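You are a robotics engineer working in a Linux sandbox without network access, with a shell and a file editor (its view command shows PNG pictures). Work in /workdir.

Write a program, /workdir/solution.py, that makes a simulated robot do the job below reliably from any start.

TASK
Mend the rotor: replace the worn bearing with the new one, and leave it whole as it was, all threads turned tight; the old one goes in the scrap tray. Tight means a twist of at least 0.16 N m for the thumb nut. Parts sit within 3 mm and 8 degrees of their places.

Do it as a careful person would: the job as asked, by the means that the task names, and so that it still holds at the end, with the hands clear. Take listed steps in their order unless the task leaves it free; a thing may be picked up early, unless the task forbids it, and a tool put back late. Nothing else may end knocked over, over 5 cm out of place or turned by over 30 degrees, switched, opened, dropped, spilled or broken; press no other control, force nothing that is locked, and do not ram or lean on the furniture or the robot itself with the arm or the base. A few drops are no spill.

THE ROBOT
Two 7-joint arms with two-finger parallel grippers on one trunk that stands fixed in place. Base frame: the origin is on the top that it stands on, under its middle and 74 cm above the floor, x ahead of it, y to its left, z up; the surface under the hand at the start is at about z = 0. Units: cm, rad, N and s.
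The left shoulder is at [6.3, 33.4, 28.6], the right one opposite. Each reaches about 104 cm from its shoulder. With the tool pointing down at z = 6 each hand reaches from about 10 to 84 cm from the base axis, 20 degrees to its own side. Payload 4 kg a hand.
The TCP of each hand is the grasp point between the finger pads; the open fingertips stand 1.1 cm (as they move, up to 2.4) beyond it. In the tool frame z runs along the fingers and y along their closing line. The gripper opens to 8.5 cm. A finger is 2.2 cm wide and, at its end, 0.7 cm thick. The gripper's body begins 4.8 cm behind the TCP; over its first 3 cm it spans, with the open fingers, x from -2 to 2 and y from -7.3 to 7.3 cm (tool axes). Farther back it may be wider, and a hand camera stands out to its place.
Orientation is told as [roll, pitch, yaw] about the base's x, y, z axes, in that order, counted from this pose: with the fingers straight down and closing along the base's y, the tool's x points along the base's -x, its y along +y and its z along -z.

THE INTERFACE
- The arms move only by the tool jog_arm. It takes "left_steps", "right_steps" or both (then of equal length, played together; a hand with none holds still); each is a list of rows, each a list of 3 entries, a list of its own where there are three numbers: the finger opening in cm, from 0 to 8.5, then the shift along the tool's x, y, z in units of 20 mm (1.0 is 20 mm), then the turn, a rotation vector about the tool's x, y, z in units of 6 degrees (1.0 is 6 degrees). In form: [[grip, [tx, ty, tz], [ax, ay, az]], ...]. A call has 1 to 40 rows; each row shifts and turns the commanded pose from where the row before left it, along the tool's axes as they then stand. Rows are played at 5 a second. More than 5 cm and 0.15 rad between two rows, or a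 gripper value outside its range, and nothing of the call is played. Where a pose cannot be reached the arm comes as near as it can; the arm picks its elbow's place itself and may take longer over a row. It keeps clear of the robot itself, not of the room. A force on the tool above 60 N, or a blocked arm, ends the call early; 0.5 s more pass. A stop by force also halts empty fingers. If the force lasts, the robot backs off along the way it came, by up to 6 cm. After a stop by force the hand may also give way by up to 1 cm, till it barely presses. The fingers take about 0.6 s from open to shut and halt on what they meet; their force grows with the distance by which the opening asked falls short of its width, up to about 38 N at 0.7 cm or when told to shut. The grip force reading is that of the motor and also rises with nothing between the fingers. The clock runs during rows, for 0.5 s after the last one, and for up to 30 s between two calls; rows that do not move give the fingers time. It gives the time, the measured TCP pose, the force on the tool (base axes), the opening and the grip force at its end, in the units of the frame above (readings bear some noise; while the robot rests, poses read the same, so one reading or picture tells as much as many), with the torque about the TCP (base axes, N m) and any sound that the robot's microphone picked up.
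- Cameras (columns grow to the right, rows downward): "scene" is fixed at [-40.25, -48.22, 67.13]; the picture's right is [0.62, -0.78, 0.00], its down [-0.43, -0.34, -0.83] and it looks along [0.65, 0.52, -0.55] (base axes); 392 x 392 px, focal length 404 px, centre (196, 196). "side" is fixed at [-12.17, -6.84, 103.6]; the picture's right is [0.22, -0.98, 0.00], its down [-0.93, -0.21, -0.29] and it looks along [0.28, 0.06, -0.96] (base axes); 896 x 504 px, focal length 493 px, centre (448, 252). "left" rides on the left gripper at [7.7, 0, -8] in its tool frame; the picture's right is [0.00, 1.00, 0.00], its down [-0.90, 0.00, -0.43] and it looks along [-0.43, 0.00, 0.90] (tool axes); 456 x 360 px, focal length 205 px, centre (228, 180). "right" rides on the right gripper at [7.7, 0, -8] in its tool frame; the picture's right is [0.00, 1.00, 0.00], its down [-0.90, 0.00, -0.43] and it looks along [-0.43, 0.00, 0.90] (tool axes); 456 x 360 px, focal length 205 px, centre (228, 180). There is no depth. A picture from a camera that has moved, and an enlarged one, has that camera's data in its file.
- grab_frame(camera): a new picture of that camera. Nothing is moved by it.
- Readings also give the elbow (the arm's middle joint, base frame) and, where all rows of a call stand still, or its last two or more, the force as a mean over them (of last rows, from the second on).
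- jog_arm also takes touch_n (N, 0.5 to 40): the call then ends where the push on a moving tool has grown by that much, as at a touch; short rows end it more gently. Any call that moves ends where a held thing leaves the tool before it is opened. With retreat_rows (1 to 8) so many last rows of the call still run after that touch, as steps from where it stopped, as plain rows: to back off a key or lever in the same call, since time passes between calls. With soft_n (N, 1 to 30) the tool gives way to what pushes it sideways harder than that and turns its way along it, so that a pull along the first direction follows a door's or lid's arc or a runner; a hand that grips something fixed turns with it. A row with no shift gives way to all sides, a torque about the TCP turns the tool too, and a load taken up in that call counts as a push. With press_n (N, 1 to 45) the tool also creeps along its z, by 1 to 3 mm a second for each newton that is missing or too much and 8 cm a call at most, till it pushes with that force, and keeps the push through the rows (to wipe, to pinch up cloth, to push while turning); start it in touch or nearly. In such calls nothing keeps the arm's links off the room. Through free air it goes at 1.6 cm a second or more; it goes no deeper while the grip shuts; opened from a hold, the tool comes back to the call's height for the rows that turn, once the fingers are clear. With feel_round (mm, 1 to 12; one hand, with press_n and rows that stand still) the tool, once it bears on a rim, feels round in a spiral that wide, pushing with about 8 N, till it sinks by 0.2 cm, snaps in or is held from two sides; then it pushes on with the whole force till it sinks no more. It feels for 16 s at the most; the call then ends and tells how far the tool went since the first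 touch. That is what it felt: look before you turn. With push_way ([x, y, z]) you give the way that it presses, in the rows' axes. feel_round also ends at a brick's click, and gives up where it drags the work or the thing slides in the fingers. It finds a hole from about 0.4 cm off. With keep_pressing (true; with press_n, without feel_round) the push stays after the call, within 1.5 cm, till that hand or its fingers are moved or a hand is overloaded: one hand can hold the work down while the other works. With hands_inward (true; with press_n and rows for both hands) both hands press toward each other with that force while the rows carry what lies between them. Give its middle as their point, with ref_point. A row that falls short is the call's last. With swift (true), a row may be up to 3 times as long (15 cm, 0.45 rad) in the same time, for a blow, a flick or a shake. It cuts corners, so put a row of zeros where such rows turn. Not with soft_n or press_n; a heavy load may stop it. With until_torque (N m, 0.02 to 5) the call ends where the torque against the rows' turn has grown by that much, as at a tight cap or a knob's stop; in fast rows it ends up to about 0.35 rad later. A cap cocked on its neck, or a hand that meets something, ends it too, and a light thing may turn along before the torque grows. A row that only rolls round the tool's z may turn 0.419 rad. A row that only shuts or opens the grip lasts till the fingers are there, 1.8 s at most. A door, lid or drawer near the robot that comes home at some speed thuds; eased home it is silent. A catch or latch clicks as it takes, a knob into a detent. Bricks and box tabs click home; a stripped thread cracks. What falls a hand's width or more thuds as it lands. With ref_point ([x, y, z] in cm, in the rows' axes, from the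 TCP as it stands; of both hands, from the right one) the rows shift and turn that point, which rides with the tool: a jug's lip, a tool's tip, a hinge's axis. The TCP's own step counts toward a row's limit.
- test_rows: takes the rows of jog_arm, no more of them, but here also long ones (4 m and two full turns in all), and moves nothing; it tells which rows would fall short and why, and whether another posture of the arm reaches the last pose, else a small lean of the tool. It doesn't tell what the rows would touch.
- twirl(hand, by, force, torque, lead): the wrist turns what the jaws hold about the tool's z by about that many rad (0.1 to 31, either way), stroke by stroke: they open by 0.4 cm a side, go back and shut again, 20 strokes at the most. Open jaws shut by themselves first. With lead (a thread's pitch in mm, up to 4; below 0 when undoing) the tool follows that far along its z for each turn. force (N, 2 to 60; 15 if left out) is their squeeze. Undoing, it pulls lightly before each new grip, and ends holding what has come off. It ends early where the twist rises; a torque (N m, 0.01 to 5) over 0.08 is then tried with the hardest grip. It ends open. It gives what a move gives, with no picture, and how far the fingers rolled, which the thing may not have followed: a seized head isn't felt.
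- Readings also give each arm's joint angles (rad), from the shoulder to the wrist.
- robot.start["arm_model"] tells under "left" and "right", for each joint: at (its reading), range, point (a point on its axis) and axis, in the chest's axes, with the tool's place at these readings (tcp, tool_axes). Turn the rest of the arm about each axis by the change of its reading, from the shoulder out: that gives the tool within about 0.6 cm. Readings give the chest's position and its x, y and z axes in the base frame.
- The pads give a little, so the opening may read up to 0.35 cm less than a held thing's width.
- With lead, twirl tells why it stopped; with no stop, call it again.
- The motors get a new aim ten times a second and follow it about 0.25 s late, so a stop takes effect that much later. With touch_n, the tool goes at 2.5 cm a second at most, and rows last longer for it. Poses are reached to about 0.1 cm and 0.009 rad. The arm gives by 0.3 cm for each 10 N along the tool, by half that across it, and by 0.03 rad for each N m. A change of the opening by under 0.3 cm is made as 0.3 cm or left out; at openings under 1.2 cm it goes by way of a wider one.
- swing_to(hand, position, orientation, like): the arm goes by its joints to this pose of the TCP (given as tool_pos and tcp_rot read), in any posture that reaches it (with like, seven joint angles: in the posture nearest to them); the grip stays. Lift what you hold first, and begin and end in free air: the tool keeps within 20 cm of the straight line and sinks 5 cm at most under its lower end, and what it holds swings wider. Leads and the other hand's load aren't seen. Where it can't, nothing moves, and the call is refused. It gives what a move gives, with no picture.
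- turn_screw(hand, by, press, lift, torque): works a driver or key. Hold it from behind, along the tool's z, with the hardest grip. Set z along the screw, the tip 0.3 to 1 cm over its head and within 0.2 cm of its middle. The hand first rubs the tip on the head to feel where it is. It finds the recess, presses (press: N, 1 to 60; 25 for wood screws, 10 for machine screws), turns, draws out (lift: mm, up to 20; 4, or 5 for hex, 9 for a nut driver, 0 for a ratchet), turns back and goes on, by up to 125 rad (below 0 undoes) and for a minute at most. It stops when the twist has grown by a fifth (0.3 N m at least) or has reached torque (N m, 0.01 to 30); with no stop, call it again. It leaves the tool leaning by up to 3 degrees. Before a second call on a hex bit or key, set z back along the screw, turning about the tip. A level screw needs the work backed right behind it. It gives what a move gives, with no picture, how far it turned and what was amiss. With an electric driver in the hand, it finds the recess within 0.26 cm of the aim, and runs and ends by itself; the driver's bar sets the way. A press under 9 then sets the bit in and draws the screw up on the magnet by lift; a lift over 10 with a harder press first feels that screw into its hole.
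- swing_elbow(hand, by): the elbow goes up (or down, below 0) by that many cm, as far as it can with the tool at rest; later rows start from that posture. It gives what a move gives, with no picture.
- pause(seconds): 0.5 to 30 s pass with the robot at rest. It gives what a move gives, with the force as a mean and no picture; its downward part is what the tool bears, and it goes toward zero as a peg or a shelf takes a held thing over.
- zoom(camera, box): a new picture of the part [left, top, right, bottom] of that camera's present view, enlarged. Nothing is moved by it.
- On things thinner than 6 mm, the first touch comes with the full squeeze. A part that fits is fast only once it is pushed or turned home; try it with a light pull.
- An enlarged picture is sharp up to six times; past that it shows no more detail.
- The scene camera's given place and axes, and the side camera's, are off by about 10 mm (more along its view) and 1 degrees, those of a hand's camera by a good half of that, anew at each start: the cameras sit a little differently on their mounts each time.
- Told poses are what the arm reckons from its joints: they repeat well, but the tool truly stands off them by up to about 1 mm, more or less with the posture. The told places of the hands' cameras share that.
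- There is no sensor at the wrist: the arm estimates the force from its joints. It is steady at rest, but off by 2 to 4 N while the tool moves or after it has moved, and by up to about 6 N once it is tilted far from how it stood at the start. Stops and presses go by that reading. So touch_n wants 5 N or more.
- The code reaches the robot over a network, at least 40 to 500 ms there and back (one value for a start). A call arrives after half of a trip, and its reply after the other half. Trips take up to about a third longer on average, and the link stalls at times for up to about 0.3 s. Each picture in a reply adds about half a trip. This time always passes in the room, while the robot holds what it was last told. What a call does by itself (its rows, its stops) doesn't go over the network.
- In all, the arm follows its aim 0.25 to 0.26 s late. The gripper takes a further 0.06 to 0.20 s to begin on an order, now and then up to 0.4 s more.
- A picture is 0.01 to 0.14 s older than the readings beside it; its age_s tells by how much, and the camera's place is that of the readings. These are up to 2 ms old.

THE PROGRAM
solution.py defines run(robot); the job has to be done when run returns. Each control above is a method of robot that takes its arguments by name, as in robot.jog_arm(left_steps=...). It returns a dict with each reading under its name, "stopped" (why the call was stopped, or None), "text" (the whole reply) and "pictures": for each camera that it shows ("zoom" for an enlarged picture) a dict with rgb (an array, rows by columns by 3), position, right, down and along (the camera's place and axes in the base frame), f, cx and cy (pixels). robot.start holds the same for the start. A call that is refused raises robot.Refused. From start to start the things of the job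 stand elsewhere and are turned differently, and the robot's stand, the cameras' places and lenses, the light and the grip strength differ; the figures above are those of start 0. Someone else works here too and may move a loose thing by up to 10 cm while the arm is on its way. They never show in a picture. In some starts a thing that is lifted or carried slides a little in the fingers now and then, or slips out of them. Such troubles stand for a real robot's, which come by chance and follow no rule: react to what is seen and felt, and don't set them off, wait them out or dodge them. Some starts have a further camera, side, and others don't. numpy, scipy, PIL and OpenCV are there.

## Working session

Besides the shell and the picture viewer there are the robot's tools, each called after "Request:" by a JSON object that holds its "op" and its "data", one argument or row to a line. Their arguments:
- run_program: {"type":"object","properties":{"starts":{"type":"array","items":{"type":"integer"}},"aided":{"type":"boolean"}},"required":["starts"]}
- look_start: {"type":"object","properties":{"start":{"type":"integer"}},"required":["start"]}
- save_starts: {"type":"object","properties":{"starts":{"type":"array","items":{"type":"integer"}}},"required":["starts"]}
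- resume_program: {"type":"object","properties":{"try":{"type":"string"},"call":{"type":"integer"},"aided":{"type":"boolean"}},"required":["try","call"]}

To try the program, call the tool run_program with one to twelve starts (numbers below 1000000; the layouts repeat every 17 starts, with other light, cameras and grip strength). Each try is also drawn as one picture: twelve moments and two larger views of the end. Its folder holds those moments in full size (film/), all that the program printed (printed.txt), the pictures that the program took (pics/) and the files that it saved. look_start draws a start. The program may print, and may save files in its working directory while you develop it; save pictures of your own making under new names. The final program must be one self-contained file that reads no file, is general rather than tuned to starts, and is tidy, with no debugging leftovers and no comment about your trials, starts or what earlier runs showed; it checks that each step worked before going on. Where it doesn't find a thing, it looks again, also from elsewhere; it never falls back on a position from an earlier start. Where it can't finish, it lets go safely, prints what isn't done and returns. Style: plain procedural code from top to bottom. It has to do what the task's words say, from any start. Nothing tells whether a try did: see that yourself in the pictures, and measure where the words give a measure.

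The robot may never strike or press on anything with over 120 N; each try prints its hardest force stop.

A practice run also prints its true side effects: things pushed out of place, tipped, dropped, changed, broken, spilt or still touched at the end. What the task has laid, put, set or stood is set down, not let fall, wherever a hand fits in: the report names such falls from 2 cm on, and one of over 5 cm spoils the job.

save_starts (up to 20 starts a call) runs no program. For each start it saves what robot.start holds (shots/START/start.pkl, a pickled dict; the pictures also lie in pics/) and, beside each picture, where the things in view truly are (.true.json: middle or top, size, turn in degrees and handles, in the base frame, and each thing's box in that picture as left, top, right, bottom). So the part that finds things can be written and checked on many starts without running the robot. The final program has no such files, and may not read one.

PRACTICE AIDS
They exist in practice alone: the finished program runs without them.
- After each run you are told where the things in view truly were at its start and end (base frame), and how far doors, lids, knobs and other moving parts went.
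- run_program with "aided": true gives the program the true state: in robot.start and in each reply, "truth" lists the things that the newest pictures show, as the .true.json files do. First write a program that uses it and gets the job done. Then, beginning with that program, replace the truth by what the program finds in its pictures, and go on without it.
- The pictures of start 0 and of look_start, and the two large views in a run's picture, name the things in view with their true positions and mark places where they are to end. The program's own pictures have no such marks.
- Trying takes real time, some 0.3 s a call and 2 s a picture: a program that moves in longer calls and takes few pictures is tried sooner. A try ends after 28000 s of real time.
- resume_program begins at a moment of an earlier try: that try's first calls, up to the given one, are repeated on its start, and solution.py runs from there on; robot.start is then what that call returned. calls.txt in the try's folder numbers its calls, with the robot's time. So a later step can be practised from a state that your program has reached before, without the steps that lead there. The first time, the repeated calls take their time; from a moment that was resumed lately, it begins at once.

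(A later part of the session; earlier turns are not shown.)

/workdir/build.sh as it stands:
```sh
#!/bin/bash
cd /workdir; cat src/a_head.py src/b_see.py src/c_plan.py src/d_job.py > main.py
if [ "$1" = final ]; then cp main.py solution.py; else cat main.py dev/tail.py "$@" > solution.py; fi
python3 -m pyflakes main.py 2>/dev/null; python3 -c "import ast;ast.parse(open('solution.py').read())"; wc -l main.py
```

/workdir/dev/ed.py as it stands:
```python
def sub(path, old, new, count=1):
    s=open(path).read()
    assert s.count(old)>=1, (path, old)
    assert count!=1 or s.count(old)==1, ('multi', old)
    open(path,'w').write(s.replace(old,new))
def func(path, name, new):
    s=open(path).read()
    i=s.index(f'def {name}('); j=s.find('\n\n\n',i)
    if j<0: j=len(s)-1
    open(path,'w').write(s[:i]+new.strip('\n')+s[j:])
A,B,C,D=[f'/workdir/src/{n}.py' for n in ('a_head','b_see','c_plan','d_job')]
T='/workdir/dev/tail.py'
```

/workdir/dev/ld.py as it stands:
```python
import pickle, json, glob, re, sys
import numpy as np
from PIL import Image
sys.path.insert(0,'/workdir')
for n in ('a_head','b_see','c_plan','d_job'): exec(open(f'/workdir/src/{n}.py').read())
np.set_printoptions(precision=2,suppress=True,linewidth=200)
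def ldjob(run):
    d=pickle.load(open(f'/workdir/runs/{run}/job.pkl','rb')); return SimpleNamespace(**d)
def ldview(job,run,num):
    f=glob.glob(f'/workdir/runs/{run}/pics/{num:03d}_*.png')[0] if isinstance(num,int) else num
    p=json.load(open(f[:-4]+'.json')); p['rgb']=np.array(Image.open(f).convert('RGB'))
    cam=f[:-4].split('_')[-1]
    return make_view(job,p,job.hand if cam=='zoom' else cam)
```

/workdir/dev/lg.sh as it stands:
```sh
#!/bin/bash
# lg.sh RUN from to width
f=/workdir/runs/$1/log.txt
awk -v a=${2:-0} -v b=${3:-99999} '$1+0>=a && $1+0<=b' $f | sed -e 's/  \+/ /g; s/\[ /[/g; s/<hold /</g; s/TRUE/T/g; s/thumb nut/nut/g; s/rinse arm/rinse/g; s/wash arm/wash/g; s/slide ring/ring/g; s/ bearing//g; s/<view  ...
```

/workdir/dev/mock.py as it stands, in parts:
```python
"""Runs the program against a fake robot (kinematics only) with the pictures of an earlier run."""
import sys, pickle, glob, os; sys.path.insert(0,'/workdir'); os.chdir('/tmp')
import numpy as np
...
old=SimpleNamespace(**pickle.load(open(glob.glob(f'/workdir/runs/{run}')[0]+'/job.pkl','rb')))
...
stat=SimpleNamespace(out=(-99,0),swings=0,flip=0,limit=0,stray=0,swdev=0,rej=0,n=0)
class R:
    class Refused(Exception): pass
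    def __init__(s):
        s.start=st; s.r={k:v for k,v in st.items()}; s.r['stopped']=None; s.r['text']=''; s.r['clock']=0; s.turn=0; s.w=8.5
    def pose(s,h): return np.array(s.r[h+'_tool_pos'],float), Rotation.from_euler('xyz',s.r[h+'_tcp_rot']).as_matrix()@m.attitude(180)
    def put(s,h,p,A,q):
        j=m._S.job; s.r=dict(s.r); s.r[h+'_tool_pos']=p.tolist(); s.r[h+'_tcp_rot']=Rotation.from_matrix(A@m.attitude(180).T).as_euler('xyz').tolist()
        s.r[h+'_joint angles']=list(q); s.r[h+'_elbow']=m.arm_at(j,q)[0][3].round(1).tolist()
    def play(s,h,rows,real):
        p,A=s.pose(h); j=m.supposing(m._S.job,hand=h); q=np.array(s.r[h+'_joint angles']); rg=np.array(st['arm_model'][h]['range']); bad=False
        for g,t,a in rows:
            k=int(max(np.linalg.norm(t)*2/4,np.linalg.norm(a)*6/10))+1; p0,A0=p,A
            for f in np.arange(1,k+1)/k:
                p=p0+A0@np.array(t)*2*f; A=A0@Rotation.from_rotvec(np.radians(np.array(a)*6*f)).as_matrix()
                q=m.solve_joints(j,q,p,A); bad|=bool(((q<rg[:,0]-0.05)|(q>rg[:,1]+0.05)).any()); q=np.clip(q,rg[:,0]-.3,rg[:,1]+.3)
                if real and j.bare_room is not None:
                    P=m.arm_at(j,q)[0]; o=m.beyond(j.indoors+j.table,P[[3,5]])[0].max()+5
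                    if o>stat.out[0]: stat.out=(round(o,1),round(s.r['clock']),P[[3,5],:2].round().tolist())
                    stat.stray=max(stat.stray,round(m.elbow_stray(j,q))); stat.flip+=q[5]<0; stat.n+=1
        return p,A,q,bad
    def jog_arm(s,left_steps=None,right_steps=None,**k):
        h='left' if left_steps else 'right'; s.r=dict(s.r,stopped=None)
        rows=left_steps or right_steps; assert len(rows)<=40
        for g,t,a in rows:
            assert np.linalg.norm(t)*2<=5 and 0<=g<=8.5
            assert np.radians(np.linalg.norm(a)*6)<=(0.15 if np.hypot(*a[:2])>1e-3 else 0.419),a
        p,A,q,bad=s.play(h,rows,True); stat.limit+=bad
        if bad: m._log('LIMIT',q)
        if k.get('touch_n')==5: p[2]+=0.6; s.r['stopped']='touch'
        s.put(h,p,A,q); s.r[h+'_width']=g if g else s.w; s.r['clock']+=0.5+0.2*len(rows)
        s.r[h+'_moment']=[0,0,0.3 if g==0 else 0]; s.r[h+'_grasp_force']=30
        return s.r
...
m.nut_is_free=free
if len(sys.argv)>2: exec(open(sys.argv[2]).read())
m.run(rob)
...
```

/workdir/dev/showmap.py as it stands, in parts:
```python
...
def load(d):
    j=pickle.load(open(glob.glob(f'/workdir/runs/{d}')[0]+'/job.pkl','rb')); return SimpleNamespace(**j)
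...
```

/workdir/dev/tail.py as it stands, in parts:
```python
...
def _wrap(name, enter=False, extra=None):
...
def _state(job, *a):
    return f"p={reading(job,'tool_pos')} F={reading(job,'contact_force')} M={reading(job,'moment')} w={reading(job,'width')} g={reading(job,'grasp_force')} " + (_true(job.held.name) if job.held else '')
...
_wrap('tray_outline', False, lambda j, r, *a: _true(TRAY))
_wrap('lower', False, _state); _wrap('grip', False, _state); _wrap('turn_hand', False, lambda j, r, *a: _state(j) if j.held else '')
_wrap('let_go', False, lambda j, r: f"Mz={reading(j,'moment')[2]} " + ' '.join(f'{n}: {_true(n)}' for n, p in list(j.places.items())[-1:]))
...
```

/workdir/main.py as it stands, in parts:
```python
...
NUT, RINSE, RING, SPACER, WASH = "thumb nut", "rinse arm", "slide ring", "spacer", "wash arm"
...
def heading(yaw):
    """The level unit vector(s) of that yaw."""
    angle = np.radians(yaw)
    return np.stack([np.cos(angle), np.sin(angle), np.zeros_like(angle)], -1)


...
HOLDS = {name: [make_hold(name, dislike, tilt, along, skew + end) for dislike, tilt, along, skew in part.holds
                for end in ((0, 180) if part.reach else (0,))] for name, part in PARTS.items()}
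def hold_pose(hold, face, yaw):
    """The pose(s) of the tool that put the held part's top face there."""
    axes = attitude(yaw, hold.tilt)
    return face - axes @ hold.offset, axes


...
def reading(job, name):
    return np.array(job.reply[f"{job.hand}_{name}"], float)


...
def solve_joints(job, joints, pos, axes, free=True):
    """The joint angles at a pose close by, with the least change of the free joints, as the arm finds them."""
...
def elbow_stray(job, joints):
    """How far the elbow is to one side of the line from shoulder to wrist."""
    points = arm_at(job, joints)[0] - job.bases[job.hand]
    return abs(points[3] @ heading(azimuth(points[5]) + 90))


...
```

```bash
cd /workdir; for r in 015_start3 015_start20 014_start3 015_start12 015_start8; do echo == $r; grep -A3 "undo_nut()" runs/$r/log.txt | grep approach | cut -c1-200 | tr -s ' '; grep -A4 "end undo_nut" runs/$r/log.txt | cut -c1-220| tr -s ' '; done; dev/lg.sh mock 123 200 200 | head -30;  dev/lg.sh 015_start20 130 200 200 | head -40
```

```text
== 015_start3
 164.0 #145 approach(<hold thumb nut t-40 a0 s0>, [ 10.48 -24.92 13.9 ], -115.57, [rotor], 2.00) -> -115.57 q=[ 0.71 0.68 -0.79 1.9 -0. 0.18 0.78]
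 407.0 #253 end undo_nut -> True 
 407.0 #253 lay_aside()
 411.5 #257 approach(<hold thumb nut t-40 a0 s0>, [ 20.48 -20.92 1.7 ], <(24,)>, [thumb nut], 3.30) -> 285.00 q=[ 1.84 0.84 0.76 2.2 -2.41 0.66 2.17]
 417.0 #260 lower(2.78) -> 0.28 p=[ 20.1 -20.35 3.06] F=[-1. 0.9 0. ] M=[ 0.02 -0.14 -0.03] w=3.28 g=33.7 TRUE [20.3, -21.0, 0.9] yaw -58.0 tilt 0
 418.0 #261 let_go() -> None Mz=-0.07 thumb nut: TRUE [20.3, -21.0, 0.9] yaw -58.0 tilt 0
== 015_start20
 158.0 #137 approach(<hold thumb nut t-40 a0 s0>, [ 10.36 -24.92 13.9 ], -115.69, [rotor], 2.00) -> -115.69 q=[ 1.16 0.53 -0.11 1.92 -1.21 0.44 1.84]
 431.6 #256 end undo_nut -> True 
 431.6 #256 lay_aside()
 436.4 #260 approach(<hold thumb nut t-40 a0 s0>, [ 20.36 -20.92 1.7 ], <(24,)>, [thumb nut], 3.30) -> 285.00 q=[ 1.85 0.84 0.77 2.21 -2.41 0.68 2.18]
 440.4 #262 lower(2.78) -> 0.10 p=[ 19.97 -19.9 2.88] F=[ 1.3 -0.6 1.5] M=[-0.01 0.13 0.21] w=3.27 g=38.6 TRUE [20.2, -20.4, 0.9] yaw -60.0 tilt 2
 441.8 #263 let_go() -> None Mz=0.22 thumb nut: TRUE [20.2, -20.4, 0.9] yaw -60.0 tilt 0
== 014_start3
 150.2 #138 approach(<hold thumb nut t-40 a0 s0>, [ 10.49 -24.9 13.9 ], -115.56, [rotor], 2.00) -> -115.56 q=[ 0.96 0.57 -0.41 1.9 -0.95 0.3 1.63]
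== 015_start12
 151.2 #113 approach(<hold thumb nut t0 a0 s0>, [ 3.46 17.81 13.9 ], 172.89, [rotor], 2.00) -> 172.89 q=[ 1.66 0.6 0.05 1.49 -0.02 1.06 1.42]
 334.9 #197 end undo_nut -> True 
 334.9 #197 lay_aside()
 342.8 #202 approach(<hold thumb nut t0 a0 s0>, [11.46 7.81 1.7 ], <(24,)>, [thumb nut], 3.30) -> 180.00 q=[ 1.43 0.61 0. 1.96 -0.01 0.57 1.71]
 347.5 #204 lower(2.62) -> 0.01 p=[11.48 7.84 2.63] F=[-0.5 -1.6 0.6] M=[ 0.1 -0.24 0. ] w=3.36 g=30.7 TRUE [11.4, 7.8, 0.9] yaw -124.0 tilt 0
 348.8 #205 let_go() -> None Mz=0.0 thumb nut: TRUE [11.4, 7.8, 0.9] yaw -124.0 tilt 0
== 015_start8
 96.2 #108 approach(<hold thumb nut t0 a0 s0>, [ 9.82 -5.04 13.9 ], -84.27, [rotor], 2.00) -> -84.27 q=[ 1.54 0.35 0.1 1.93 -0.05 0.87 0.05]
 223.0 #168 end undo_nut -> True 
 223.0 #168 lay_aside()
 227.3 #172 approach(<hold thumb nut t0 a0 s0>, [ 21.82 -11.04 1.7 ], <(24,)>, [thumb nut], 3.30) -> 345.00 q=[ 1.48 0.71 0.4 1.77 -0.39 0.73 -0.62]
 231.2 #174 lower(2.62) -> 0.08 p=[ 21.79 -11.11 2.7 ] F=[-0.4 0.5 -0.4] M=[ 0.03 -0.15 0.15] w=3.27 g=29.8 TRUE [21.8, -11.1, 0.9] yaw -89.0 tilt 0
 232.4 #175 let_go() -> None Mz=0.16 thumb nut: TRUE [21.8, -11.2, 0.9] yaw -89.0 tilt 0
 123.2 #125 grip(<nut t-40 a0 s0>) -> True p=[11.33 -25.01 14.98] F=[0. 0. 0.] M=[0. 0. 0.3] w=3.4 g=30.0 
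 127.5 #126 turn_hand([10.48 -24.92 13.9 ], -185.57, -45.57) -> -45.57 p=[9.89 -24.32 15.04] F=[0. 0. 0.] M=[0. 0. 0.3] w=3.4 g=30.0 
 128.2 #127 let_go() Mz=0.0 scrap tray: 
 128.2 #127 LIMIT [0.88 1.65 -2.16 0.91 -1.86 -1.87 3.35]
 132.5 #128 turn_hand([10.48 -24.92 13.96], -45.57, -185.57) -> -185.57 
 132.5 #128 LIMIT [0.9 1.68 -2.25 0.92 -1.78 -1.92 3.35]
 133.2 #129 grip(<nut t-40 a0 s0>) -> True p=[11.33 -25.01 15.04] F=[0. 0. 0.] M=[0. 0. 0.3] w=3.4 g=30.0 
 133.2 #129 LIMIT [1.23 1.78 -2.15 1.82 -0.59 -2.34 1.58]
 137.5 #130 turn_hand([10.48 -24.92 13.96], -185.57, -45.57) -> -45.57 p=[9.89 -24.32 15.1 ] F=[0. 0. 0.] M=[0. 0. 0.3] w=3.4 g=30.0 
 137.5 #130 LIMIT [1.23 1.77 -2.14 1.81 -0.6 -2.34 1.58]
 138.2 #131 let_go() Mz=0.0 scrap tray: 
 138.2 #131 LIMIT [0.96 1.72 -2.44 0.92 -1.63 -2.01 3.35]
 142.5 #132 turn_hand([10.48 -24.92 14.02], -45.57, -185.57) -> -185.57 
 142.5 #132 LIMIT [0.97 1.73 -2.47 0.92 -1.6 -2.03 3.35]
 143.2 #133 grip(<nut t-40 a0 s0>) -> True p=[11.33 -25.01 15.1 ] F=[0. 0. 0.] M=[0. 0. 0.3] w=3.4 g=30.0 
 143.2 #133 LIMIT [1.27 1.82 -2.22 1.82 -0.49 -2.34 1.68]
 147.5 #134 turn_hand([10.48 -24.92 14.02], -185.57, -45.57) -> -45.57 p=[9.89 -24.32 15.16] F=[0. 0. 0.] M=[0. 0. 0.3] w=3.4 g=30.0 
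 147.5 #134 LIMIT [1.26 1.81 -2.21 1.82 -0.5 -2.34 1.67]
 148.2 #135 let_go() Mz=0.0 scrap tray: 
 148.2 #135 LIMIT [0.97 1.73 -2.47 0.92 -1.6 -2.03 3.35]
 152.5 #136 turn_hand([10.48 -24.92 14.08], -45.57, -185.57) -> -185.57 
 152.5 #136 LIMIT [0.97 1.74 -2.49 0.92 -1.58 -2.04 3.35]
 153.2 #137 grip(<nut t-40 a0 s0>) -> True p=[11.33 -25.01 15.16] F=[0. 0. 0.] M=[0. 0. 0.3] w=3.4 g=30.0 
 153.2 #137 LIMIT [1.27 1.82 -2.22 1.82 -0.48 -2.34 1.69]
 157.5 #138 turn_hand([10.48 -24.92 14.08], -185.57, -45.57) -> -45.57 p=[9.89 -24.32 15.22] F=[0. 0. 0.] M=[0. 0. 0.3] w=3.4 g=30.0 
 157.5 #138 LIMIT [1.27 1.82 -2.21 1.82 -0.49 -2.34 1.67]
 158.2 #139 let_go() Mz=0.0 scrap tray: 
 158.2 #139 LIMIT [0.97 1.73 -2.47 0.92 -1.6 -2.03 3.35]
 162.5 #140 turn_hand([10.48 -24.92 14.13], -45.57, -185.57) -> -185.57 
 162.5 #140 LIMIT [0.97 1.74 -2.5 0.92 -1.58 -2.04 3.35]
 132.8 #116 approach(<ring t-40 a0 s0>, [10.36 -24.92 10.1 ], all, [rotor], 99) -> 225.00 q=[1.12 0.59 -0.04 1.69 -0.92 0.81 1.84]
 132.8 #117 approach(<ring t-40 a0 s0>, [-13.64 -8.92 0.8 ], all, [ring]) -> 165.00 q=[1.12 0.59 -0.04 1.69 -0.92 0.81 1.84]
 132.8 #117 choose_spot(ring) <place [-13.64 -8.92 0.8 ] 0.0>
 135.8 #120 approach(<spacer t-40 a0 s0>, [10.36 -24.92 9.3 ], all, [rotor], 99) -> 225.00 q=[1.12 0.59 -0.05 1.69 -0.92 0.81 1.84]
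 135.8 #120 approach(<spacer t-40 a0 s0>, [-7.64 -14.92 2], all, [spacer]) q=[1.12 0.59 -0.05 1.69 -0.92 0.81 1.84]
 138.1 #123 approach(<spacer t-40 a0 s0>, [10.36 -24.92 9.3 ], all, [rotor], 99) -> 225.00 q=[1.12 0.59 -0.04 1.69 -0.92 0.81 1.84]
 138.1 #124 approach(<spacer t-40 a0 s0>, [-11.64 -18.92 2], all, [spacer]) -> 225.00 q=[1.12 0.59 -0.04 1.69 -0.92 0.81 1.84]
 144.2 #127 approach(<ring t-30 a0 s0>, [-16.31 -22.44 0.8 ], all, [nut,rinse,ring], 2.00) -> 210.00 q=[1.62 0.83 -0.19 1.73 -0.8 0.36 1.61]
 147.4 #129 lower(2.65) -> 0.09 p=[-15.64 -22.16 2.74] F=[1.2 -0.4 2.5] M=[-0.13 -0.17 0.04] w=0.0 g=22.3 
 150.3 #130 feel_table([-16.31 -22.44 2]) -> True 
 154.6 #133 approach(<spacer t-40 a0 s0>, [10.36 -24.92 9.3 ], all, [rotor], 99) -> 225.00 q=[1.11 0.59 -0.06 1.69 -0.92 0.82 1.84]
 154.6 #134 approach(<spacer t-40 a0 s0>, [-13.64 -18.92 2], all, [spacer]) -> 210.00 q=[1.11 0.59 -0.06 1.69 -0.92 0.82 1.84]
 154.6 #134 choose_spot(spacer) <place [-13.64 -18.92 2] 0.0>
 154.6 #134 end plan 
 154.6 #134 carry(nut, lay_aside)
 154.6 #134 take(nut)
 154.6 #134 undo_nut()
 158.0 #137 approach(<nut t-40 a0 s0>, [10.36 -24.92 13.9 ], -115.69, [rotor], 2.00) -> -115.69 q=[1.16 0.53 -0.11 1.92 -1.21 0.44 1.84]
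 160.5 #138 turn_hand([10.36 -24.92 15.9 ], -115.69, -175.69) -> -175.69 
 164.0 #140 grip(<nut t-40 a0 s0>) -> True p=[11.14 -24.87 15.01] F=[0.7 0.2 -0.8] M=[-0.42 -0.05 0.11] w=3.33 g=38.1 T [10.5, -24.9, 13.1] yaw -45.0
 169.2 #141 turn_hand([10.36 -24.92 13.9 ], -175.69, -55.69) -> -55.69 p=[9.96 -24.43 15.07] F=[2. -11. 1.4] M=[0.12 0.31 0.3 ] w=3.33 g=38.2 T [10.5, -24.9, 13.1] yaw 76.0
 173.2 #144 nut_is_free() -> False p=[9.95 -24.42 15.08] F=[2.8 -14.1 2] M=[0.24 0.25 0.25] w=3.33 g=37.7 T [10.5, -24.9, 13.1] yaw 77.0
 175.3 #145 let_go() Mz=0.34 scrap tray: T [16.9, -10.1, 1.3] yaw 177.0
 180.2 #146 turn_hand([10.36 -24.92 13.95], -55.69, -175.69) -> -175.69 
 181.3 #147 grip(<nut t-40 a0 s0>) -> True p=[11.1 -24.9 14.99] F=[0.5 -3.4 2] M=[-0.4 -0.25 0.05] w=3.27 g=38.6 T [10.5, -24.9, 13.1] yaw 77.0
 185.4 #148 turn_hand([10.36 -24.92 13.95], -175.69, -55.69) -> -55.69 p=[9.97 -24.46 15.07] F=[4.7 -12.7 1.2] M=[0.41 0.3 0.37] w=3.27 g=38.2 T [10.5, -24.9, 13.2] yaw -163.0
 187.7 #150 nut_is_free() -> False p=[9.97 -24.46 15.08] F=[4.8 -12.6 1.2] M=[0.37 0.36 0.38] w=3.27 g=38.6 T [10.5, -24.9, 13.2] yaw -163.0
 189.3 #151 let_go() Mz=0.38 scrap tray: T [16.9, -10.1, 1.3] yaw 177.0
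 193.6 #152 turn_hand([10.36 -24.92 14], -55.69, -175.69) -> -175.69 
 194.9 #153 grip(<nut t-40 a0 s0>) -> True p=[11.09 -24.87 15.01] F=[-0.2 -2.8 1.4] M=[-0.48 -0.22 0.19] w=3.27 g=39.0 T [10.5, -24.9, 13.2] yaw -163.0
 199.3 #154 turn_hand([10.36 -24.92 14], -175.69, -55.69) -> -55.69 p=[9.99 -24.47 15.11] F=[4.9 -8.6 0.3] M=[-0.3 0.28 0.12] w=3.27 g=38.9 T [10.5, -24.9, 13.2] yaw -43.0
```

```bash
cd /workdir; cat > /tmp/t.py <<'E'
exec(open('/workdir/dev/ld.py').read())
job=ldjob('015_start20'); job.robot=SimpleNamespace(start=pickle.load(open('/workdir/shots/20/start.pkl','rb')))
h=HOLDS[NUT][2]; face=job.seats[NUT].face
for first,last in [(-175.7,-55.7),(-175.7,-45.7),(-185.7,-55.7),(-175.7,-65.7),(-175.7,-75.7),(-185.7,-95.7)]:
  for q0 in ([1.16,0.53,-0.11,1.92,-1.21,0.44,1.84],[0.71,0.68,-0.79,1.9,0,0.18,0.78]):
    q=np.array(q0); y=-115.7; out=[]
    for k in range(16):
        goal=(first,last)[k%2]; st=[]
        for yy in np.linspace(y,goal,32):
            q=solve_joints(job,q,*hold_pose(h,face,yy)); st.append(elbow_stray(job,q))
        y=goal
        if k in (1,2,14,15): out.append(f'{q} {max(st):.0f}')
    print(first,last,' | '.join(out))
E
python3 /tmp/t.py | tr -s ' '
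```

```text
-175.7 -55.7 [ 2.26 0.67 0.76 1.95 -2.94 -0.13 2.17] 12 | [ 0.71 1.45 -1.64 1.1 -2.31 -1.46 4.39] 26 | [ 0.71 1.45 -1.64 1.1 -2.31 -1.46 4.39] 26 | [ 1.18 0.76 -0.87 1.91 -1.49 -1. 1.09] 26
-175.7 -55.7 [ 2.42 0.79 1.04 1.96 -1. 0.23 0.17] 19 | [ 0.75 1.18 -1.07 1.1 0.26 1.28 1.58] 18 | [ 0.77 1.14 -0.98 1.1 0.17 1.27 1.63] 20 | [ 2.46 0.85 1.14 1.96 -1.19 0.32 0.32] 20
-175.7 -45.7 [ 2.34 0.74 0.84 1.86 -3.03 -0.3 2.06] 14 | [ 0.71 1.45 -1.64 1.1 -2.31 -1.46 4.4 ] 26 | [ 0.71 1.45 -1.64 1.1 -2.31 -1.46 4.39] 26 | [ 1.25 0.81 -0.88 1.82 -1.58 -1.15 1.02] 26
-175.7 -45.7 [ 2.54 0.98 1.28 1.87 -0.96 0.48 -0.13] 23 | [ 0.76 1.17 -1.05 1.1 0.24 1.28 1.59] 23 | [ 0.77 1.14 -0.98 1.1 0.17 1.27 1.63] 24 | [ 2.56 1.04 1.35 1.87 -1.05 0.54 -0.06] 24
-185.7 -55.7 [ 2.26 0.67 0.76 1.95 -2.95 -0.13 2.18] 12 | [ 0.81 1.46 -1.64 0.91 -2.32 -1.63 4.59] 26 | [ 0.81 1.46 -1.64 0.91 -2.32 -1.63 4.59] 26 | [ 1.19 0.76 -0.86 1.91 -1.49 -0.99 1.09] 26
-185.7 -55.7 [ 2.41 0.79 1.04 1.96 -1. 0.23 0.17] 19 | [ 0.84 1.23 -1.08 0.91 0.3 1.48 1.71] 18 | [ 0.86 1.2 -0.98 0.92 0.21 1.47 1.75] 20 | [ 2.46 0.85 1.14 1.96 -1.19 0.32 0.32] 20
-175.7 -65.7 [ 2.12 0.6 0.63 2.02 -2.83 0.01 2.29] 10 | [ 0.71 1.45 -1.64 1.1 -2.32 -1.46 4.4 ] 26 | [ 0.71 1.45 -1.64 1.1 -2.32 -1.46 4.4 ] 26 | [ 1.06 0.76 -0.92 1.99 -1.37 -0.89 1.18] 26
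-175.7 -65.7 [ 2.1 0.59 0.61 2.02 -0.91 -0.02 0.38] 19 | [ 0.74 1.2 -1.11 1.1 0.3 1.29 1.55] 19 | [ 0.72 1.27 -1.27 1.1 0.46 1.32 1.45] 21 | [ 2.11 0.6 0.62 2.02 -0.53 -0.01 -0.01] 21
-175.7 -75.7 [ 1.92 0.54 0.46 2.07 -2.67 0.12 2.37] 7 | [ 1.05 0.95 -0.22 1.12 -0.49 1.34 2.05] 9 | [ 0.71 1.44 -1.63 1.1 -2.32 -1.46 4.4 ] 26 | [ 0.95 0.75 -0.95 2.03 -1.28 -0.74 1.3 ] 26
-175.7 -75.7 [ 1.73 0.52 0.19 2.06 -0.67 -0.13 0.42] 19 | [ 0.74 1.2 -1.12 1.1 0.32 1.29 1.54] 19 | [ 0.71 1.31 -1.36 1.1 0.55 1.35 1.4 ] 22 | [ 1.82 0.53 0.32 2.06 -0.17 -0.1 -0.1 ] 22
-185.7 -95.7 [ 1.38 0.52 -0.03 2.05 -2.16 0.19 2.38] 5 | [ 1.09 1.04 -0.22 0.93 -0.44 1.52 2.11] 8 | [ 1.06 1.04 -0.29 0.93 -0.38 1.5 2.08] 15 | [ 0.78 0.73 -0.91 2.03 -1.21 -0.37 1.64] 17
-185.7 -95.7 [ 1.1 0.56 -0.4 2.04 -0.22 -0.11 0.52] 19 | [ 0.83 1.25 -1.12 0.91 0.34 1.49 1.68] 19 | [ 0.81 1.33 -1.32 0.91 0.53 1.53 1.59] 22 | [ 1.16 0.55 -0.33 2.04 0.17 -0.1 0.12] 22
```

```bash
cd /workdir; python3 - <<'E'
import sys; sys.path.insert(0,'/workdir/dev')
from ed import *
M='/workdir/dev/mock.py'
sub(M,"if k.get('touch_n')==5: p[2]+=0.6","if k.get('touch_n')==5 and (p-old.spindle)@m.heading({3:225,12:135,6:0,9:0,16:0}.get(n%17,180))<17.8: p[2]+=0.6")
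sub(M,"q=m.solve_joints(j,q,p,A); bad|=","q=m.solve_joints(j,q,p,A,FREE[0]); bad|=")
sub(M,"class R:","FREE=[True]\nclass R:")
sub(M,"if len(sys.argv)>2:","""_th=m.turn_hand
def th(job,*a,**k):
    FREE[0]=np.arange(7)!=2
    try: return _th(job,*a,**k)
    finally: FREE[0]=True
m.turn_hand=th
_cs=m.choose_strokes
def cs(job):
    _cs(job)
    if n%17==3: job.stroke=[-175.6,-55.6]
m.choose_strokes=cs
if len(sys.argv)>2:""")
sub(T,"_wrap('turn_hand', False, lambda j, r, *a: _state(j) if j.held else '')","_wrap('turn_hand', False, lambda j, r, *a: (_state(j) if j.held else '') + (f\" q={reading(j,'joint angles')}\" if j.holds[NUT].tilt else ''))")
E
cat > dev/mk.sh <<'E'
#!/bin/bash
# mk.sh RUN...   (PATCH=file to inject)
cd /workdir; one(){ r=$1; mkdir -p runs/mock_${r#*_}; o=$(python3 dev/mock.py $r $PATCH 2>&1 | cut -c1-260); echo "== $r
$o
$(grep "choose_spot\|feel_t\|choose_str" runs/mock_${r#*_}/log.txt | cut -c14-190 | sed 's/(\([a-z ]*\).*) ->/(\1)/; s/choose_//; s/None//; s/<place//; s/spot//' | tr -s ' '| tr '\n' ';')
$(grep "choose_hold" runs/mock_${r#*_}/log.txt | sed 's/.*-> <hold//' | awk '!s[$0]++' | grep -v "t0 a0" | tr -d '\n') $(grep END runs/mock_${r#*_}/log.txt)"; }
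export -f one; printf '%s\n' "$@" | xargs -P2 -I{} bash -c 'one {}'
E
sed -i "s#; os.chdir('/tmp')#; os.makedirs('/workdir/runs/mock_'+sys.argv[1].split('_')[1],exist_ok=True); os.chdir('/workdir/runs/mock_'+sys.argv[1].split('_')[1])#" dev/mock.py
./build.sh; export OMP_NUM_THREADS=1; time dev/mk.sh 015_start3 015_start20 015_start12 015_start10 015_start16 015_start2 015_start4 015_start8 015_start11 015_start13 015_start14 015_start15
```

```text
1410 main.py
== 015_start3
Stopped: there is no room to lay down the thumb nut.
Not done: take off the thumb nut; take off the rinse arm; take off the slide ring; take off the spacer; take off the wash arm; put the worn bearing in the scrap tray; fit the new bearing; fit the wash arm; fit the spacer; fit the slide ring; fit the rinse arm;
The thumb nut stays in the hand.
{'out': ((56.3), 206, [[-9.0, 53.0], [-22.0, 82.0]]), 'swings': 10, 'flip': (101), 'limit': 34, 'stray': 30, 'swdev': (2.1), 'rej': 0, 'n': 631}
 strokes() <hold thumb nut t-40 a0 s0> [-185.57 -45.57]; feel_table() ; feel_table() True ; (wash arm) [20.48 15.08 2.6 ] 45.0>; feel_table() ; feel_table() ; feel_table() True ; (rinse arm) [ 42.48 -36.92 2. ] 105.0>; (thumb nut) [ 30.48 -16.92 1.7 ] 0.0>; (slide ring) [ 32.48 -24.92 0.8 ] 0.0>; (spacer) [18.48 1.08 2. ] 0.0>;
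 wash arm t-18 a3.6 s0>  rinse arm t-30 a0 s202>  slide ring t-40 a0 s0>  spacer t-40 a0 s0>  worn bearing t-40 a0 s0>  new bearing t-40 a0 s0>   210.6 #163  END real 15 cpu 15
== 015_start20
Stopped: there is no room to lay down the thumb nut.
Not done: take off the thumb nut; take off the rinse arm; take off the slide ring; take off the spacer; take off the wash arm; put the worn bearing in the scrap tray; fit the new bearing; fit the wash arm; fit the spacer; fit the slide ring; fit the rinse arm;
The thumb nut stays in the hand.
{'out': ((50.3), 246, [[15.0, 57.0], [22.0, 80.0]]), 'swings': 12, 'flip': (86), 'limit': 33, 'stray': 30, 'swdev': (1.9), 'rej': 370, 'n': 793}
 strokes() <hold thumb nut t-40 a0 s0> [-185.69 -45.69]; feel_table() True ; (wash arm) [-13.64 -14.92 2.6 ] 195.0>; feel_table() False ; (rinse arm) [ 2.36 15.08 2. ] 165.0>; feel_table() ; (thumb nut) [ 26.36 -20.92 1.7 ] 0.0>; feel_table() ; feel_table() False ; (slide ring) [18.36 1.08 0.8 ] 0.0>; feel_table() ; feel_table() ; feel_table() False ; feel_table() ; feel_table() ; feel_table() False ; feel_table() ; feel_table() ; feel_table() ; feel_table() ; feel_table() True ; (spacer) [ 40.36 -38.92 2. ] 0.0>;
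 wash arm t-18 a3.6 s0>  rinse arm t-30 a0 s202>  slide ring t-40 a0 s0>  spacer t-40 a0 s0>  worn bearing t-40 a0 s0>  new bearing t-40 a0 s0>   268.8 #605  END real 26 cpu 26
== 015_start12
The rotor is mended and the worn bearing lies in the scrap tray.
{'out': ((10.9), 400, [[6.0, -44.0], [2.0, -19.0]]), 'swings': 18, 'flip': (0), 'limit': 0, 'stray': 10, 'swdev': (2.0), 'rej': 0, 'n': 1844}
 strokes() <hold thumb nut t0 a0 s0> [ 92.89 252.89]; (wash arm) [23.46 15.81 2.6 ] 30.0>; feel_table() True ; (rinse arm) [-8.54 19.81 2. ] 255.0>; (thumb nut) [21.46 23.81 1.7 ] 0.0>; feel_table() True ; (slide ring) [-24.54 -6.19 0.8 ] 0.0>; (spacer) [-20.54 -12.19 2. ] 0.0>; (wash arm) [23.46 15.81 2.6 ] 30.0>; (new bearing) [15.46 19.81 1.2 ] 0.0>;
 wash arm t0 a3.8 s0>  worn bearing t-30 a0 s0>  new bearing t-30 a0 s0>  wash arm t0 a-3.8 s180>   515.4 #467  END real 19 cpu 19
== 015_start10
The rotor is mended and the worn bearing lies in the scrap tray.
{'out': ((24.1), 311, [[41.0, -31.0], [27.0, -14.0]]), 'swings': 10, 'flip': (11), 'limit': 0, 'stray': 22, 'swdev': (1.1), 'rej': 0, 'n': 1828}
 strokes() <hold thumb nut t0 a0 s0> [-25.62 194.38]; (wash arm) [23.72 12.94 2.6 ] 135.0>; feel_table() False ; feel_table() True ; (rinse arm) [ 27.72 -11.06 2. ] 330.0>; (thumb nut) [29.72 -3.06 1.7 ] 0.0>; feel_table() True ; (slide ring) [31.72 18.94 0.8 ] 0.0>; (spacer) [25.72 18.94 2. ] 0.0>;
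 wash arm t0 a-3.8 s0>  worn bearing t-30 a0 s0>  new bearing t-30 a0 s0>   452.1 #386  END real 14 cpu 14
== 015_start16
The rotor is mended and the worn bearing lies in the scrap tray.
{'out': ((0.9), 308, [[-2.0, 3.0], [-8.0, -27.0]]), 'swings': 4, 'flip': (0), 'limit': 0, 'stray': 9, 'swdev': (1.3), 'rej': 0, 'n': 1997}
 strokes() <hold thumb nut t0 a0 s0> [-193.67 26.33]; feel_table() False ; feel_table() False ; feel_table() False ; feel_table() False ; feel_table() True ; (wash arm) [22.22 12.96 2.6 ] 120.0>; feel_table() True ; (rinse arm) [ 20.22 -15.04 2. ] 255.0>; (thumb nut) [20.22 2.96 1.7 ] 0.0>; feel_table() True ; (slide ring) [ -7.78 -21.04 0.8 ] 0.0>; feel_table() True ; (spacer) [ -7.78 -27.04 2. ] 0.0>;
 wash arm t0 a-3.8 s180>  worn bearing t-30 a0 s0>  new bearing t-30 a0 s0>   493.2 #430  END real 15 cpu 16
== 015_start2
The rotor is mended and the worn bearing lies in the scrap tray.
{'out': ((2.1), 264, [[18.0, -30.0], [25.0, -9.0]]), 'swings': 5, 'flip': (0), 'limit': 0, 'stray': 11, 'swdev': (1.0), 'rej': 0, 'n': 1817}
 strokes() <hold thumb nut t0 a0 s0> [-27.59 192.41]; (wash arm) [ 1.75 17.05 2.6 ] 150.0>; feel_table() True ; (rinse arm) [27.75 -0.95 2. ] 255.0>; (thumb nut) [23.75 9.05 1.7 ] 0.0>; feel_table() ; feel_table() True ; (slide ring) [ 31.75 -12.95 0.8 ] 0.0>; feel_table() ; (spacer) [31.75 -6.95 2. ] 0.0>;
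 wash arm t0 a3.8 s180>  worn bearing t-30 a0 s0>  new bearing t-30 a0 s0>   438.2 #379  END real 13 cpu 13
== 015_start4
The rotor is mended and the worn bearing lies in the scrap tray.
{'out': ((3.2), 291, [[6.0, 36.0], [4.0, 11.0]]), 'swings': 8, 'flip': (0), 'limit': 0, 'stray': 9, 'swdev': (1.5), 'rej': 0, 'n': 1828}
 strokes() <hold thumb nut t0 a0 s0> [-194.39 25.61]; feel_table() True ; (wash arm) [25.75 3. 2.6 ] 75.0>; feel_table() True ; (rinse arm) [ 29.75 -15. 2. ] 255.0>; (thumb nut) [ 19.75 -25. 1.7 ] 0.0>; (slide ring) [17.75 5. 0.8 ] 0.0>; (spacer) [ 23.75 -17. 2. ] 0.0>;
 wash arm t0 a-3.8 s180>  worn bearing t-30 a0 s0>  new bearing t-30 a0 s0>   446.5 #377  END real 12 cpu 13
== 015_start8
The rotor is mended and the worn bearing lies in the scrap tray.
{'out': ((8.3), 315, [[15.0, 30.0], [36.0, 26.0]]), 'swings': 8, 'flip': (0), 'limit': 0, 'stray': 8, 'swdev': (2.3), 'rej': 31, 'n': 1896}
 strokes() <hold thumb nut t0 a0 s0> [-194.27 25.73]; feel_table() True ; (wash arm) [27.82 0.96 2.6 ] 240.0>; feel_table() True ; (rinse arm) [ 29.82 -17.04 2. ] 60.0>; (thumb nut) [29.82 -7.04 1.7 ] 0.0>; feel_table() True ; (slide ring) [ 37.82 -21.04 0.8 ] 0.0>; (spacer) [ 31.82 -25.04 2. ] 0.0>;
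 wash arm t0 a-3.8 s0>  worn bearing t-30 a0 s0>  new bearing t-30 a0 s0>   464.6 #420  END real 14 cpu 15
== 015_start13
Traceback (most recent call last):
  File "/workdir/solution.py", line 1489, in run
    try: _run(_Robot(robot))
         ~~~~^^^^^^^^^^^^^^^
  File "/workdir/solution.py", line 1404, in run
    action(job, *details)
    ~~~~~~^^^^^^^^^^^^^^^
  File "/workdir/solution.py", line 1371, in get_ready
    survey(job)
    ~~~~~~^^^^^
  File "/workdir/solution.py", line 1443, in g
    if not enter or extra or r is not None: _log(('  end ' + name if enter else txt), '->', _short(r), extra(job, r, *a) if extra else '')
                                                                                                       ~~~~~^^^^^^^^^^^^
  File "/workdir/solution.py", line 1456, in <lambda>
    _wrap('survey', True, lambda j, r: f"S={j.spindle} {_true(NUT)} fault={j.mount_fault[j.hand]*[1,1,1,100,100,100]} rinse {j.seats[RINSE].yaw} {_true(RINSE)} wash {j.seats[WASH].yaw} {_true(WASH)}" + _dump(j))
                                                                           ~~~~~~~~~~~~~^^^^^^^^
KeyError: 'right'

{'out': ((-5.5), 17, [[8.0, -31.0], [10.0, -0.0]]), 'swings': 1, 'flip': (0), 'limit': 1, 'stray': 6, 'swdev': (0.4), 'rej': 0, 'n': 59}

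   38.4 #39   END real 1 cpu 2
== 015_start11
The rotor is mended and the worn bearing lies in the scrap tray.
{'out': ((9.1), 302, [[-1.0, 39.0], [-1.0, 14.0]]), 'swings': 12, 'flip': (0), 'limit': 0, 'stray': 9, 'swdev': (2.4), 'rej': 0, 'n': 1971}
 strokes() <hold thumb nut t0 a0 s0> [-194.33 25.67]; (wash arm) [25.76 1.05 2.6 ] 75.0>; feel_table() False ; feel_table() True ; (rinse arm) [ 25.76 -26.95 2. ] 150.0>; feel_table() False ; (thumb nut) [ 1.76 -16.95 1.7 ] 0.0>; (slide ring) [19.76 7.05 0.8 ] 0.0>; (spacer) [ -0.24 -10.95 2. ] 0.0>;
 wash arm t0 a-3.8 s0>  worn bearing t-30 a0 s0>  new bearing t-30 a0 s0>   486.9 #392  END real 13 cpu 14
== 015_start15
Traceback (most recent call last):
  File "/workdir/solution.py", line 1489, in run
    try: _run(_Robot(robot))
         ~~~~^^^^^^^^^^^^^^^
  File "/workdir/solution.py", line 1404, in run
    action(job, *details)
    ~~~~~~^^^^^^^^^^^^^^^
  File "/workdir/solution.py", line 1371, in get_ready
    survey(job)
    ~~~~~~^^^^^
  File "/workdir/solution.py", line 1443, in g
    if not enter or extra or r is not None: _log(('  end ' + name if enter else txt), '->', _short(r), extra(job, r, *a) if extra else '')
                                                                                                       ~~~~~^^^^^^^^^^^^
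  File "/workdir/solution.py", line 1456, in <lambda>
    _wrap('survey', True, lambda j, r: f"S={j.spindle} {_true(NUT)} fault={j.mount_fault[j.hand]*[1,1,1,100,100,100]} rinse {j.seats[RINSE].yaw} {_true(RINSE)} wash {j.seats[WASH].yaw} {_true(WASH)}" + _dump(j))
                                                                           ~~~~~~~~~~~~~^^^^^^^^
KeyError: 'right'

{'out': ((-2.6), 28, [[14.0, -21.0], [10.0, 5.0]]), 'swings': 1, 'flip': (0), 'limit': 1, 'stray': 7, 'swdev': (0.5), 'rej': 0, 'n': 54}

   37.2 #39   END real 1 cpu 2
== 015_start14
The rotor is mended and the worn bearing lies in the scrap tray.
{'out': ((3.8), 41, [[7.0, 36.0], [5.0, 11.0]]), 'swings': 10, 'flip': (0), 'limit': 0, 'stray': 11, 'swdev': (2.0), 'rej': 2, 'n': 1859}
 strokes() <hold thumb nut t0 a0 s0> [-194.23 25.77]; (wash arm) [21.81 3.09 2.6 ] 300.0>; feel_table() True ; (rinse arm) [ 25.81 -26.91 2. ] 60.0>; feel_table() ; (thumb nut) [ 23.81 -14.91 1.7 ] 0.0>; feel_table() ; (slide ring) [ 1.81 -18.91 0.8 ] 0.0>; feel_table() True ; (spacer) [31.81 1.09 2. ] 0.0>;
 wash arm t0 a-3.8 s0>  worn bearing t-30 a0 s0>  new bearing t-30 a0 s0>   458.3 #389  END real 13 cpu 13
real	1m26.215s
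user	2m39.756s
sys	0m3.070s
```

```bash
cd /workdir; dev/lg.sh mock_start10 298 325 200; echo; dev/lg.sh mock_start12 0 999 200 | grep -A22 "carry(wash, lay" | cut -c1-200; dev/lg.sh 015_start10 380 440 200 | grep -A14 "scrap()"
```

```text
 300.0 #246 lower(3.00) -> 0.00 p=[26.34 30.47 3] F=[0. 0. 0.] M=[0. 0. 0.3] w=4.2 g=30.0 
 300.7 #247 let_go() Mz=0.0 worn: 
 302.6 #248 locate(scrap tray, [[26.18 31.06 1.6 ]])
 306.1 #251 elbow [11.5, 0.3, 53.7] -> [16.9, -2.0, 54.8] dp [0. 0. 0.] dt 2.0 [1.43 0.92 0.59 0.69 -0.46 1.62 0.51] [1.25 0.9 0. 0.67 -0. 1.57 0.32] []
 306.8 #253 end scrap -> True 
 306.8 #253 carry(new, mount)
 306.8 #253 take(new)
 306.8 #253 pick(new)
 306.8 #254 approach(<new t-30 a0 s0>, [22.9 1.5 1.2], all, [new]) -> 105.00 q=[1.25 0.9 0. 0.67 -0. 1.57 0.32]
 306.8 #254 choose_hold(new, <place [22.9 1.5 1.2] 0.0>, [new]) -> <new t-30 a0 s0> 
 310.0 #257 approach(<new t-30 a0 s0>, [22.9 1.5 1.2], all, [new], 3.20) -> 105.00 q=[0.09 0.83 -0.91 2.37 -1.07 -0.18 2.19]
 313.1 #261 grip(<new t-30 a0 s0>) -> True p=[23.06 0.91 2.6 ] F=[0. 0. 0.] M=[0. 0. 0.3] w=4.2 g=30.0 
 315.0 #262 end pick -> True 
 315.0 #262 mount()
 315.0 #263 approach(<new t-30 a0 s0>, [9.72 4.94 4.7 ], all, [rotor]) -> 195.00 q=[0.51 0.2 -0.25 2.23 -0.78 0.6 1.71]
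 315.0 #263 choose_hold(new, <place [9.72 4.94 4.7 ] 0.0>, [rotor]) -> <new t-30 a0 s0> 
 319.9 #266 elbow [22.0, -16.7, 63.9] -> [15.3, -14.1, 65.0] dp [0. 0. 0.] dt 2.0 [0.82 0.58 -0.49 1.67 -0.19 1.24 2.22] [1.14 0.52 0. 1.69 -0.41 1.31 2.45] []
 320.6 #267 approach(<new t-30 a0 s0>, [9.72 4.94 4.7 ], all, [rotor], 99) -> 195.00 q=[1.14 0.52 0. 1.69 -0.41 1.31 2.45]
 321.5 #269 centre_over_spindle(all) -> True p=[10.32 5.1 17.3 ] F=[0. 0. 0.] M=[0. 0. 0.3] w=4.2 g=30.0 
 321.5 #269 slide_on([9.72 4.94 4.7 ], 0.60)

 274.6 #257 carry(wash, lay_aside)
 274.6 #257 take(wash)
 274.6 #257 pick(wash)
 274.6 #257 approach(<wash t0 a3.8 s0>, [3.46 17.81 7.3 ], [46.], [rotor]) q=[2.24 0.23 -0.28 2.01 0.08 0.91 -2.04]
 274.6 #257 approach(<wash t0 a4.8 s0>, [3.46 17.81 7.3 ], [46.], [rotor]) q=[2.24 0.23 -0.28 2.01 0.08 0.91 -2.04]
 274.6 #258 approach(<wash t0 a-3.8 s180>, [3.46 17.81 7.3 ], [226.], [rotor]) -> 226.00 q=[2.24 0.23 -0.28 2.01 0.08 0.91 -2.04]
 274.6 #258 choose_hold(wash, <place [3.46 17.81 7.3 ] 46.0>, [rotor]) -> <wash t0 a-3.8 s180> 
 283.5 #261 elbow [9.1, -11.7, 64.7] -> [4.4, -12.4, 65.3] dp [0. 0. 0.] dt 2.0 [1.46 0.54 -0.34 1.54 0.2 1.09 2.1 ] [1.68 0.51 0. 1.55 0. 1.08 2.27] []
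 284.4 #262 approach(<wash t0 a-3.8 s180>, [3.46 17.81 7.3 ], [226.], [rotor], 3.20) -> 226.00 q=[1.68 0.63 0. 1.67 -0. 0.84 2.27]
 287.5 #266 grip(<wash t0 a-3.8 s180>) -> True p=[0.82 15.07 7.48] F=[0. 0. 0.] M=[0. 0. 0.3] w=3.3 g=30.0 
 290.0 #267 end pick -> True 
 290.0 #267 lay_aside()
 290.0 #268 approach(<wash t0 a3.8 s0>, [23.46 15.81 2.6 ], [30.], [wash]) -> 30.00 q=[1.68 0.51 0. 1.55 0. 1.08 2.27]
 290.0 #269 approach(<wash t0 a-3.8 s180>, [23.46 15.81 2.6 ], [210.], [wash]) -> 210.00 q=[1.68 0.51 0. 1.55 0. 1.08 2.27]
 290.0 #269 choose_spot(wash) <place [23.46 15.81 2.6 ] 30.0>
 292.6 #272 approach(<wash t0 a-3.8 s180>, [23.46 15.81 2.6 ], [210.], [wash], 3.30) -> 210.00 q=[1.33 0.72 0.09 1.68 -0.08 0.74 2.46]
 296.6 #274 lower(2.78) -> -0.00 p=[20.17 13.91 2.78] F=[0. 0. 0.] M=[0. 0. 0.3] w=3.3 g=30.0 
 297.3 #275 let_go() Mz=0.0 wash: 
 299.2 #276 end lay_aside -> True 
 299.2 #276 carry(worn, scrap)
 299.2 #276 take(worn)
 299.2 #276 pick(worn)
 299.2 #277 approach(<worn t-30 a0 s0>, [3.46 17.81 4.7 ], all, [rotor]) -> 180.00 q=[1.34 0.52 0.1 1.53 -0.06 1.09 2.44]
```

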